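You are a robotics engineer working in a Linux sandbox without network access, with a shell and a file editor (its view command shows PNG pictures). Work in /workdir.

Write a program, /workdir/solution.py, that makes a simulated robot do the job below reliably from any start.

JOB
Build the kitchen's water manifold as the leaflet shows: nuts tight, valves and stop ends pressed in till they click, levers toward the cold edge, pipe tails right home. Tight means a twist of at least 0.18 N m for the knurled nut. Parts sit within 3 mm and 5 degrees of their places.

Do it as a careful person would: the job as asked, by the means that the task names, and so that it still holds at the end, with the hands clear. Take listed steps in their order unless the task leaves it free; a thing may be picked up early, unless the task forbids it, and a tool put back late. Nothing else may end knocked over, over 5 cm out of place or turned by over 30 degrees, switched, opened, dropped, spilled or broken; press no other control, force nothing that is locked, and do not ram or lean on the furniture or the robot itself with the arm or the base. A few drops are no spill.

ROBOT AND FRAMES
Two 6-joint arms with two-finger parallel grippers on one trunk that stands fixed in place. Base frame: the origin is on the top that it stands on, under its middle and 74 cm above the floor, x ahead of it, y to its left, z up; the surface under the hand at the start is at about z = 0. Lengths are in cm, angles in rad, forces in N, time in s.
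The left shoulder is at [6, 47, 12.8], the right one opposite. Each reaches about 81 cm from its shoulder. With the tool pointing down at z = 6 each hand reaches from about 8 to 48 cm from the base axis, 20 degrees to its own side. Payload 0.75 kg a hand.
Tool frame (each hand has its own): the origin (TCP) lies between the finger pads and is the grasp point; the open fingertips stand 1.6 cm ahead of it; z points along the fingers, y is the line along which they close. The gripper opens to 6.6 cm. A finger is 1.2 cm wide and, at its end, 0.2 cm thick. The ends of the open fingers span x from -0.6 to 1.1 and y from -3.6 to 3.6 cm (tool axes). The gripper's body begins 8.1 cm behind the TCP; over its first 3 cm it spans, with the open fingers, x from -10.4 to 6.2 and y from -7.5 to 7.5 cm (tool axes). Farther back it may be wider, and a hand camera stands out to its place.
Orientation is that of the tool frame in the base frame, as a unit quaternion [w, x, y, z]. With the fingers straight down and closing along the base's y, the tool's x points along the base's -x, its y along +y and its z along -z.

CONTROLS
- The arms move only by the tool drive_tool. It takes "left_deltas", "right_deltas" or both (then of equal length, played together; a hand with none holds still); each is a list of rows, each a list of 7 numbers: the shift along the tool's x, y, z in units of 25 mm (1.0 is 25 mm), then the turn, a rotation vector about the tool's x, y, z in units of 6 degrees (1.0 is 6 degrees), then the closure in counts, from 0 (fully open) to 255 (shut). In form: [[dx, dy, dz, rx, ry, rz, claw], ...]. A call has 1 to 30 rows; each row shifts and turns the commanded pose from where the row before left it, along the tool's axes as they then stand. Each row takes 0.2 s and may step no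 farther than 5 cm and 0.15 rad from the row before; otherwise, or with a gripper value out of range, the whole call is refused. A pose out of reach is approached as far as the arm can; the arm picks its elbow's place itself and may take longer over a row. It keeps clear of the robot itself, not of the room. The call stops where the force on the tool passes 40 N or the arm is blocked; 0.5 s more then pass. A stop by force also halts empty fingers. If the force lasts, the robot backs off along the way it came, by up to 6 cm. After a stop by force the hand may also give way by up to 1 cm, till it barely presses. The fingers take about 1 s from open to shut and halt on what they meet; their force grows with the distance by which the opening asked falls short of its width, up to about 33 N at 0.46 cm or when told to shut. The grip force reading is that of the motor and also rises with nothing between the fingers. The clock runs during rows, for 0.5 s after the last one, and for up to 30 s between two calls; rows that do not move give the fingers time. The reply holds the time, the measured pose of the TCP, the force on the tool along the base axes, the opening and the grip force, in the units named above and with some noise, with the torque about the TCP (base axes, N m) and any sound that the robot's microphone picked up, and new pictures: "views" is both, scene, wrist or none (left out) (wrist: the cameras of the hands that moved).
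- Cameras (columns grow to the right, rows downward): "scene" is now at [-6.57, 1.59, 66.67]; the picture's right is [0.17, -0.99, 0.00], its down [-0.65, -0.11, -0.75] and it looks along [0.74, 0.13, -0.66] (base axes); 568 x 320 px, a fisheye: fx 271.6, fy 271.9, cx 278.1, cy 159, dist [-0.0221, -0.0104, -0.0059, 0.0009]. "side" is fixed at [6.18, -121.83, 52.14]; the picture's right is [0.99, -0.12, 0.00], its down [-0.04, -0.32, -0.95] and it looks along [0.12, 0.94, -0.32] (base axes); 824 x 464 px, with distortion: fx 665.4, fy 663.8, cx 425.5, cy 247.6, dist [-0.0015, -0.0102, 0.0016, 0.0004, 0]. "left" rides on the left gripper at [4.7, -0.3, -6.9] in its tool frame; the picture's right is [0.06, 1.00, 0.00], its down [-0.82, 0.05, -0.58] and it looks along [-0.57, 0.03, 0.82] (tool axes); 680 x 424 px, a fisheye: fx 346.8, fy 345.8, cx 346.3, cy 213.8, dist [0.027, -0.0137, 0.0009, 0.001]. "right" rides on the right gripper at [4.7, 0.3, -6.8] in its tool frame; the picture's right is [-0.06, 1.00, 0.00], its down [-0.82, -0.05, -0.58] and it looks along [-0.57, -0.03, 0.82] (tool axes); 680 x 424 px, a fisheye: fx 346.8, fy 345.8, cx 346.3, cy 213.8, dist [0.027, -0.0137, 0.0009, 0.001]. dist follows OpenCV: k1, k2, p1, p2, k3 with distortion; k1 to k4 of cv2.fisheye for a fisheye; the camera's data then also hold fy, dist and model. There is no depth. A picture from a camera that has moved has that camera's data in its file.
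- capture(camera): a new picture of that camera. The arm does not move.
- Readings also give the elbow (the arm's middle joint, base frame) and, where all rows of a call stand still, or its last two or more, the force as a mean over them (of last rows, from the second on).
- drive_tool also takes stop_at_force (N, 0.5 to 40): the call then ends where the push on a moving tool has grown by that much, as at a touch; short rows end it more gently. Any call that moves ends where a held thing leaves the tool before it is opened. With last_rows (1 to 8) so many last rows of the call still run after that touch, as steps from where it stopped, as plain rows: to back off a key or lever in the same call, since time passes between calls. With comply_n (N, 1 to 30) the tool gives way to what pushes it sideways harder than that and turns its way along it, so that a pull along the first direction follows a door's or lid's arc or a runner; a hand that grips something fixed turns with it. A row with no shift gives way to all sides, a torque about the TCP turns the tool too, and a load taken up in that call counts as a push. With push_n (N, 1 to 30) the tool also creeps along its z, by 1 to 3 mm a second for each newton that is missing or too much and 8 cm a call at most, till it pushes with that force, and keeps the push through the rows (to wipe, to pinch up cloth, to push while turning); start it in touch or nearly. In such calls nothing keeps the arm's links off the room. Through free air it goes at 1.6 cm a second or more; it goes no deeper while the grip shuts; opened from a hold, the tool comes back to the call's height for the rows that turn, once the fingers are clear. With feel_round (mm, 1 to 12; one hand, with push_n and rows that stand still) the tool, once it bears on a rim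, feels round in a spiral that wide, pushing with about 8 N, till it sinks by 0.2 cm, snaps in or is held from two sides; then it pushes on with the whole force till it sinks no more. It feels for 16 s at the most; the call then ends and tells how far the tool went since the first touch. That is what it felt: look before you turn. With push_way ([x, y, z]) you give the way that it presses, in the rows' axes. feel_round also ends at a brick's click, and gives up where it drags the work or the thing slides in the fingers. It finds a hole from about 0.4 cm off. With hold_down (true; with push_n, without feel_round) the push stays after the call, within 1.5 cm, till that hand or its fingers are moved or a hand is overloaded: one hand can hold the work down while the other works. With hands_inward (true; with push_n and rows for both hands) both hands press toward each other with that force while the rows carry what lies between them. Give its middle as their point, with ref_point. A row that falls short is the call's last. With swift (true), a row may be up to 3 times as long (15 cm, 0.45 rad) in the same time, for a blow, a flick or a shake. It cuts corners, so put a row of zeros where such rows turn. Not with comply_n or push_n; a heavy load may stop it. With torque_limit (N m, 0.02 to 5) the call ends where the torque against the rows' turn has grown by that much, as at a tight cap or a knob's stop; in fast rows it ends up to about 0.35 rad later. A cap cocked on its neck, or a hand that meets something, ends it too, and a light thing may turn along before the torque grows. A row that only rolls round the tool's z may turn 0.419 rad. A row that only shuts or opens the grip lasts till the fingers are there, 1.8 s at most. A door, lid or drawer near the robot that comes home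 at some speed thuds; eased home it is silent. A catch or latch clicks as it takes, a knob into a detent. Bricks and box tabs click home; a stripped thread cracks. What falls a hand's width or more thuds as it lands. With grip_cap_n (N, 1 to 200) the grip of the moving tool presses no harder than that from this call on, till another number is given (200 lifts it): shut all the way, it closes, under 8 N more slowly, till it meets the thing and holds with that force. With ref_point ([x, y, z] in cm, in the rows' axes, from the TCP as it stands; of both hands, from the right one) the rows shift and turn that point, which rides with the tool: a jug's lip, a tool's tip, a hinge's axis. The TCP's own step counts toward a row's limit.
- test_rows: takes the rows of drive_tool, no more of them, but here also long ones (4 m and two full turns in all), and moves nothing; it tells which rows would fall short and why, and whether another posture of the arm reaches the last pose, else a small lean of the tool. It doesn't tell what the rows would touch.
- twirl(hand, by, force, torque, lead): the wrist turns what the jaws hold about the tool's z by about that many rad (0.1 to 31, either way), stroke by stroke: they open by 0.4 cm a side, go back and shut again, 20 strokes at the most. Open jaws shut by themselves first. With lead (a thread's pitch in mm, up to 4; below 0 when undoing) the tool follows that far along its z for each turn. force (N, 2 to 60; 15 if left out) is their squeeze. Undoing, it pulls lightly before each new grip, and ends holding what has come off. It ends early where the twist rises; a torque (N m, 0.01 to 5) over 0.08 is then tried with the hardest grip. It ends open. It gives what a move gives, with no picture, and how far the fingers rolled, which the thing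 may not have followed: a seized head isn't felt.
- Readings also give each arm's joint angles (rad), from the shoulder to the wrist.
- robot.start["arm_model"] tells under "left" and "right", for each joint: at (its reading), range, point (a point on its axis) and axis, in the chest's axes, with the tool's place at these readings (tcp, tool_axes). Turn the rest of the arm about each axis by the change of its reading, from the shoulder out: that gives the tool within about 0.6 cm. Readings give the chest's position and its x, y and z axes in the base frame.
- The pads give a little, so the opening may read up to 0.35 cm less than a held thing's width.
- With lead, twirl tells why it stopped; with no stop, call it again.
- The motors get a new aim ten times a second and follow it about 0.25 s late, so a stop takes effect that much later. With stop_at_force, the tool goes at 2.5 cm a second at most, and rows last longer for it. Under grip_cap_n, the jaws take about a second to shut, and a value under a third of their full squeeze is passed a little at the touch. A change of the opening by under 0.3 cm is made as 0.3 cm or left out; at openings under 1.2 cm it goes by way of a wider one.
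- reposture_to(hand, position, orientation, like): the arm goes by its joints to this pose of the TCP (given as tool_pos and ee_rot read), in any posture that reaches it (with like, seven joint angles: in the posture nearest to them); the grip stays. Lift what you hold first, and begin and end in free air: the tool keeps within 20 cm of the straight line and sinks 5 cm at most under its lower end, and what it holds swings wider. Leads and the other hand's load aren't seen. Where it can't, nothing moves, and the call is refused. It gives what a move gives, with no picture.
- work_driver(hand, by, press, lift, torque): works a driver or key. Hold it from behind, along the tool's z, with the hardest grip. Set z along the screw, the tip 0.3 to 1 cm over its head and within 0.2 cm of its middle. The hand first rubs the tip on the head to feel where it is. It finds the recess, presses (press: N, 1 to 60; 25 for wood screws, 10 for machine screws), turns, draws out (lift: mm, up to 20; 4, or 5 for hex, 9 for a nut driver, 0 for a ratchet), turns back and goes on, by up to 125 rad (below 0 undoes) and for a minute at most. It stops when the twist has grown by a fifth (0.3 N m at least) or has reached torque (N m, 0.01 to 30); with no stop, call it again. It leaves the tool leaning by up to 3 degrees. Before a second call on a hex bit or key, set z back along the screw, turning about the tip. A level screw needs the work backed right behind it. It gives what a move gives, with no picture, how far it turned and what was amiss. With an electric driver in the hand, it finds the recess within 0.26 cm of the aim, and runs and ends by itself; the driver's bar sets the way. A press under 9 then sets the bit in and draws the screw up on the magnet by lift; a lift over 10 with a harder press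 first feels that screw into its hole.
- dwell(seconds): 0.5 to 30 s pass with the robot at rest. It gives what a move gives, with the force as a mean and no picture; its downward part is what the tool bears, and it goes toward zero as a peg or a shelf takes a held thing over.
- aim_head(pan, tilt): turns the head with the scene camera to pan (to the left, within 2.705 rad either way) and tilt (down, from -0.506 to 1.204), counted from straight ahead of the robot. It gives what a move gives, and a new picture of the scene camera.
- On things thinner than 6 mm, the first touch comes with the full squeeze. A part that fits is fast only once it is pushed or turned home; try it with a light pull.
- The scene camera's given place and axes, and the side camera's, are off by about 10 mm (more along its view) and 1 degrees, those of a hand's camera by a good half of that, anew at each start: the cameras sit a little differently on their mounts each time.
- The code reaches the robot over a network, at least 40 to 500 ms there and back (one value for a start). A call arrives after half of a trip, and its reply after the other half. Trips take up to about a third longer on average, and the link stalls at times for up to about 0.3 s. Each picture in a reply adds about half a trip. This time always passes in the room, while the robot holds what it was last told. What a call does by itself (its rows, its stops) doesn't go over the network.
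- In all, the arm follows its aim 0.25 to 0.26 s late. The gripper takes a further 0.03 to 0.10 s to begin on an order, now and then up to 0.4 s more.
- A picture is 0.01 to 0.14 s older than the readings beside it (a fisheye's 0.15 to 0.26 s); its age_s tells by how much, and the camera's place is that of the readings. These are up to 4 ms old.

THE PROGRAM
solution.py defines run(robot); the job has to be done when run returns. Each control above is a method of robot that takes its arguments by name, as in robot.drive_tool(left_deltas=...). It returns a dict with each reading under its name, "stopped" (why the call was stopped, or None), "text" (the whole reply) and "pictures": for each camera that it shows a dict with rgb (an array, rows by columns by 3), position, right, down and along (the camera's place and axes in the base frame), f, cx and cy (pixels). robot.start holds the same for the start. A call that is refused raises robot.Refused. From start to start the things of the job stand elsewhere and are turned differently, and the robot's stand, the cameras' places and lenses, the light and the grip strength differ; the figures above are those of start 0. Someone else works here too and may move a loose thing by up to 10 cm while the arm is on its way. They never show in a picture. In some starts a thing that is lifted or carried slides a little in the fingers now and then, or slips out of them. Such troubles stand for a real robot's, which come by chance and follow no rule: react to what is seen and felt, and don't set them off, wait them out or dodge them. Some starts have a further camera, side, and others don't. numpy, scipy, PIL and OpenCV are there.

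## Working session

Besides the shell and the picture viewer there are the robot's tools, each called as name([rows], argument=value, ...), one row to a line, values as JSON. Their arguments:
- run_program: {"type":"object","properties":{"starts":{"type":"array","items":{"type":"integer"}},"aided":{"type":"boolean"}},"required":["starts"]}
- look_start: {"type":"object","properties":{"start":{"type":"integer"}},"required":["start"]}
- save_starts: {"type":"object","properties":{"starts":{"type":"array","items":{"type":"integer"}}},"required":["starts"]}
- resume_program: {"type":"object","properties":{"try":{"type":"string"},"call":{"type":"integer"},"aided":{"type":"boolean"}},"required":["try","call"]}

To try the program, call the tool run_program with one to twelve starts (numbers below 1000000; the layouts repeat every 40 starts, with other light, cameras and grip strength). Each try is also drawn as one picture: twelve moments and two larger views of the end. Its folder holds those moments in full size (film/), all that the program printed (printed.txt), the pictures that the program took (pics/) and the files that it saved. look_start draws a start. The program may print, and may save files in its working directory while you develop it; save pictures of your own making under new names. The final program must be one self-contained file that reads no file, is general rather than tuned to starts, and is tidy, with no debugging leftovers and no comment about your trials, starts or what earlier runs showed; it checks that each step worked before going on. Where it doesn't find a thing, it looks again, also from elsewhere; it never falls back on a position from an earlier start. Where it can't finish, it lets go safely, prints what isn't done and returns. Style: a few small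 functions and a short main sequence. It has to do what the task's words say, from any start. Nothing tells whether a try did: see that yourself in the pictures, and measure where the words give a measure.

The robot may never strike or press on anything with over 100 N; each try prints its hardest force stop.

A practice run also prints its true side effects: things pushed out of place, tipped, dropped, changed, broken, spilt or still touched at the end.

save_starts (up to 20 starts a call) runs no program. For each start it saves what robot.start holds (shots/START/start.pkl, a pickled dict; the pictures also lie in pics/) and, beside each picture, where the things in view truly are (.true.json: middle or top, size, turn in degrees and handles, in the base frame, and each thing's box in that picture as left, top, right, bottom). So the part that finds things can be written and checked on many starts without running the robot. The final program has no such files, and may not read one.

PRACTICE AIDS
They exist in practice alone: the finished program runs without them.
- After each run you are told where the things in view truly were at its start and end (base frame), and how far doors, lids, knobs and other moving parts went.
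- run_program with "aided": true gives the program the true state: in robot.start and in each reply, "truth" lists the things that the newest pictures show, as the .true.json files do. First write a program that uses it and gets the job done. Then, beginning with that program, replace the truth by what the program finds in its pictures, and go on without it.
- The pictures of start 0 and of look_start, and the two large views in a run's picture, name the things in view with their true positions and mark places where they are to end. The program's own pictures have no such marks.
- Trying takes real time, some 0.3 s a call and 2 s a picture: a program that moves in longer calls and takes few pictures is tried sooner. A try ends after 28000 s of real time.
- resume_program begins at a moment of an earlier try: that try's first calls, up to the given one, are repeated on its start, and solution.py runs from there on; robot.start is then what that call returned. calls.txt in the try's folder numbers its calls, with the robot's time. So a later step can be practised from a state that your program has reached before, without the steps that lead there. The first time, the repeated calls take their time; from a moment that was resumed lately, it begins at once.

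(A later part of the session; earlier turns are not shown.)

View /workdir/view17/last45_0.png

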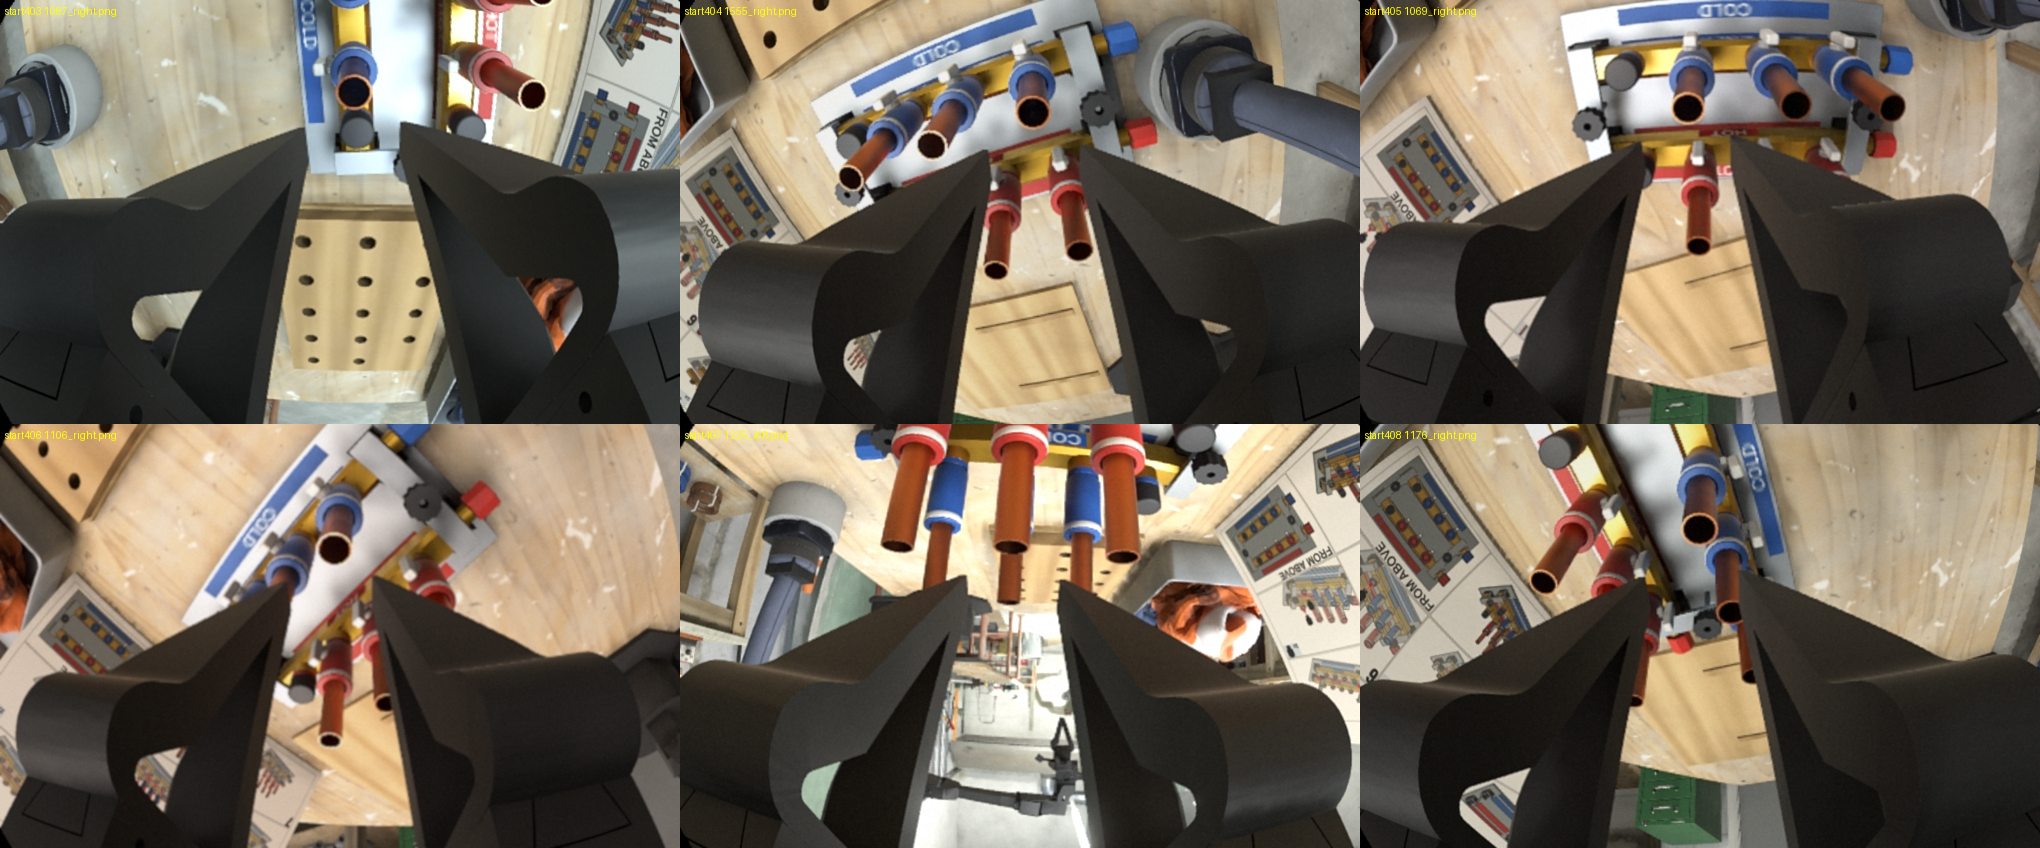

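View /workdir/view17/last45_1.png

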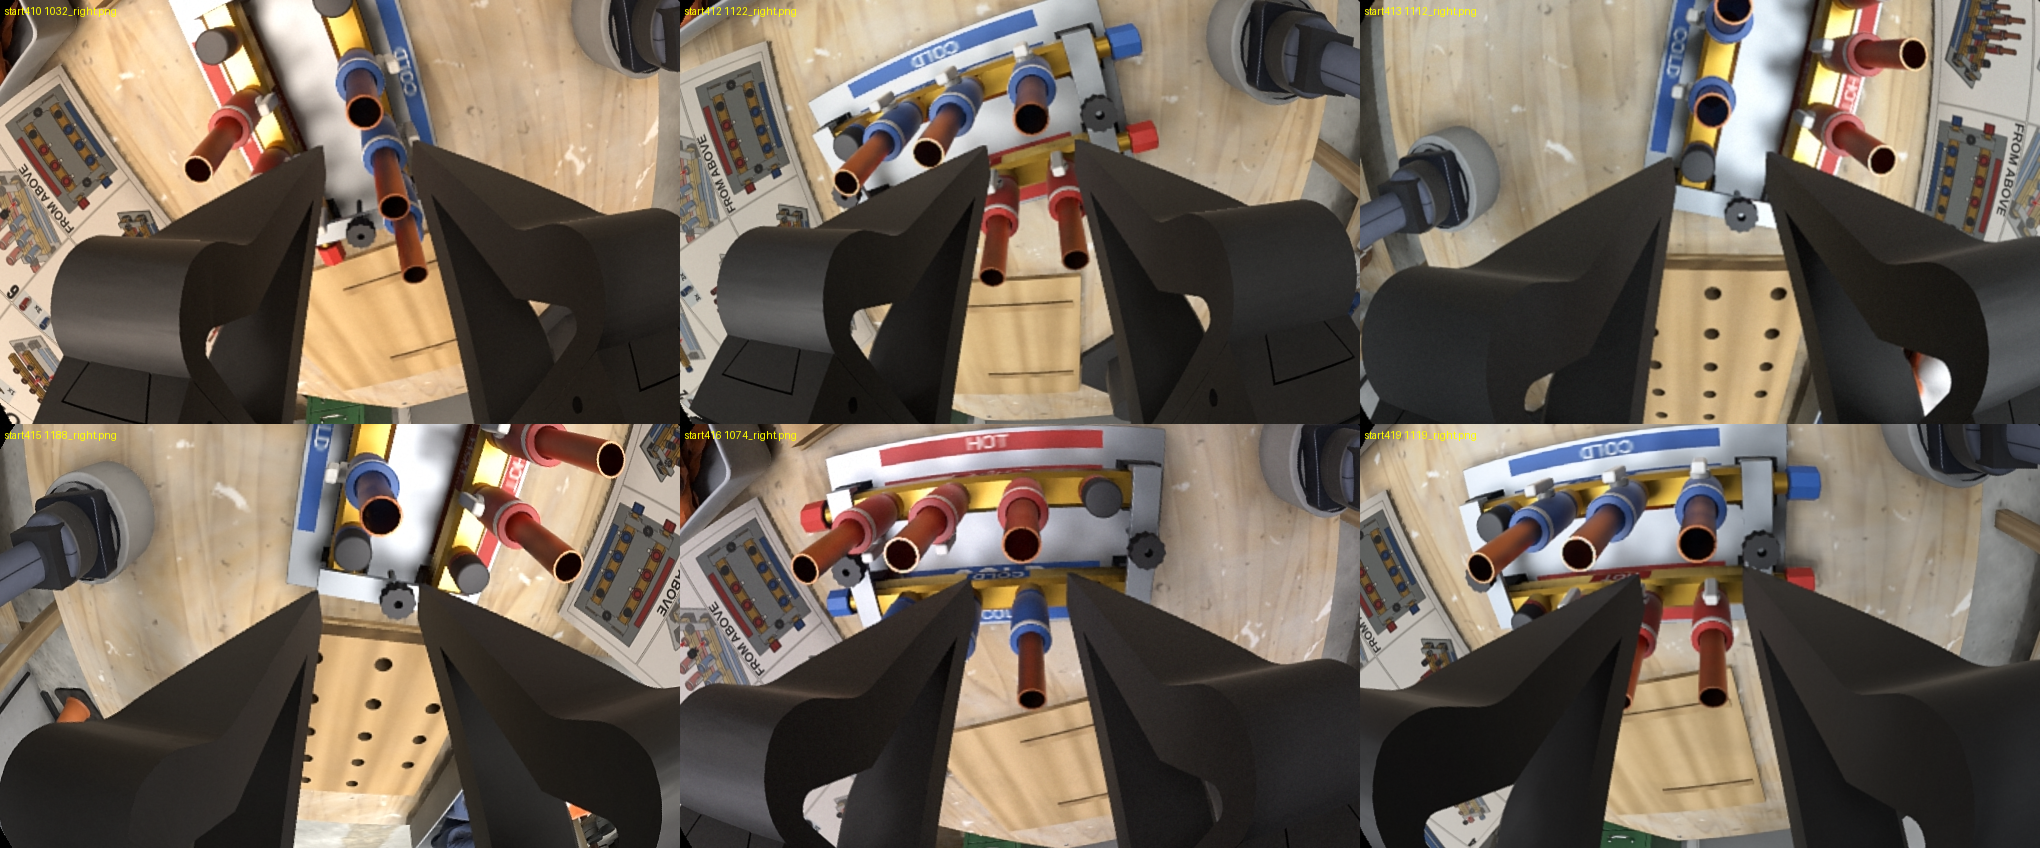

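```bash
cd /workdir; md5sum solution.py runs/045_start403/solution.py runs/044_start334/solution.py; python3 -m py_compile solution.py && echo compiles; python3 -m pyflakes solution.py 2>/dev/null; grep -n -i -E "open\(|imread|imwrite|pickle|np\.(load|save)|truth|debug|trial|todo|earlier run" solution.py; grep -n "print(" solution.py; sed -n 652,680p solution.py; tail -45 solution.py
```

```text
581ab0c4e6672353f9fa1be32abaee18  solution.py
581ab0c4e6672353f9fa1be32abaee18  runs/045_start403/solution.py
581ab0c4e6672353f9fa1be32abaee18  runs/044_start334/solution.py
compiles
1883:            print("Trying again:", setback)
1888:    print("Not fitted: " + ", ".join(left) if left else "The manifold is built.")
        strain = 0.3 * self.sag(q) - 0.27 * DEG * SHOULDER
        return self.forward(q + DRAG * self.lead + strain * (1 + self.lead) + self.trim - self.sag(q, self.press))

    def glide(self, q):
        """Goes by the joints to angles that are near, which is more exact than going by rows."""
        self.known = True
        if not self.reposture(self.aim_at(q)):
            self.follow([q])
        elif not self.known:
            raise Mishap(f"the {self.side} arm met something")

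    def follow(self, path, rest=0, views="none", **options):
        """Goes along the joint angles. Returns whether the torque limit, if one is given, ended the move."""
        if not self.known:
            self.align()
        rows = []
        for q in [*path, *[path[-1]] * rest]:
            first, six = self.command, gap(self.command, self.aim_at(q))
            count = int(np.ceil(max(norm(six[:3]) / 0.145, norm(six[3:]) / 4.8, 1)))
            for share in np.linspace(0, 1, count + 1)[1:]:
                rows.append(np.roll(gap(self.command, first @ step(share * six)) / ROW_UNITS, 3))
                self.command = first @ step(share * six)
        for first in range(0, len(rows), 30):
            if stop := self.drive(rows[first:first + 30], views if first + 30 >= len(rows) else "none", **options):
                if "torque grew" not in stop:
                    raise Mishap(f"the {self.side} arm met something")
                return True
        return False


def clear_hands(bench, keep):
    """Draws the hands back from the work. A part that is not in a seat is kept in hand, or else laid down."""
    for arm in sorted(bench.arms, key=lambda arm: bool(arm.held)):
        if arm.held and not bench.seat_of(arm.held):
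            back_off(arm)
            if keep:
                continue
            lay_down(bench, arm)
        elif not arm.at_home():
            arm.width = max(arm.opening, arm.width * bool(arm.held))
            release(arm, -9 * arm.pose[:3, 2])
        travel(bench, arm, arm.home)


def work(bench):
    """Gets ready, as far as that is needed at first or after a mishap, and fits the next part."""
    if bench.failures:
        clear_hands(bench, keep=bench.failures % 4)
    if not bench.plate:
        bench.plate = calibrate(bench.arms)
    if not bench.rack or bench.failures and not any(arm.held for arm in bench.arms):
        survey(bench)
        for x in (-STUD, STUD) if not bench.fitted and bench.failures < 3 else ():
            draw_near(bench, x)
    install(bench)


def build(bench):
    setbacks = Mishap, bench.arms[0].robot.Refused, ValueError, cv2.error
    while len(bench.fitted) < len(SEATS) and bench.failures < PATIENCE:
        try:
            work(bench)
            bench.failures = 0
        except setbacks as setback:
            print("Trying again:", setback)
            bench.failures += 1
    with suppress(*setbacks):
        clear_hands(bench, keep=False)
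    left = [seat.name for seat in SEATS if seat not in bench.fitted]
    print("Not fitted: " + ", ".join(left) if left else "The manifold is built.")


def run(robot):
    build(Bench([Arm(robot, "left"), Arm(robot, "right")]))
```

```bash
cd /workdir; for d in runs/044_start* runs/045_start*; do echo "$(basename $d): $(tr '\n' '|' < $d/printed.txt)"; done
```

```text
044_start334: The manifold is built.|
044_start337: The manifold is built.|
044_start338: The manifold is built.|
044_start340: The manifold is built.|
044_start341: The manifold is built.|
044_start351: Trying again: no hot manifold is to be had|Trying again: no hot manifold is to be had|Trying again: the fingers missed the nut|The manifold is built.|
044_start354: Trying again: the hot manifold has slid in the fingers|The manifold is built.|
044_start357: Trying again: the cold manifold slipped out of the fingers|The manifold is built.|
044_start360: Trying again: the red valve has slid in the fingers|The manifold is built.|
044_start362: Trying again: the right arm met something|Trying again: the pipe has given way in the fingers|Trying again: the pipe is not where it was|The manifold is built.|
044_start369: Trying again: the clamp has slid in the fingers|Trying again: the clamp has slid in the fingers|Trying again: the blue valve has slid in the fingers|The manifold is built.|
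044_start371: Trying again: the pipe does not go in|The manifold is built.|
045_start403: The manifold is built.|
045_start404: Trying again: the fingers missed the clamp|Trying again: the left arm does not get to its place|Trying again: the blue valve slipped out of the fingers|The manifold is built.|
045_start405: Trying again: the pipe does not go in|The manifold is built.|
045_start406: The manifold is built.|
045_start407: The manifold is built.|
045_start408: The manifold is built.|
045_start410: The manifold is built.|
045_start412: The manifold is built.|
045_start413: The manifold is built.|
045_start415: Trying again: the hot manifold has slid in the fingers|Trying again: the cold manifold slipped out of the fingers|Trying again: the left arm met something|The manifold is built.|
045_start416: The manifold is built.|
045_start419: The manifold is built.|
```

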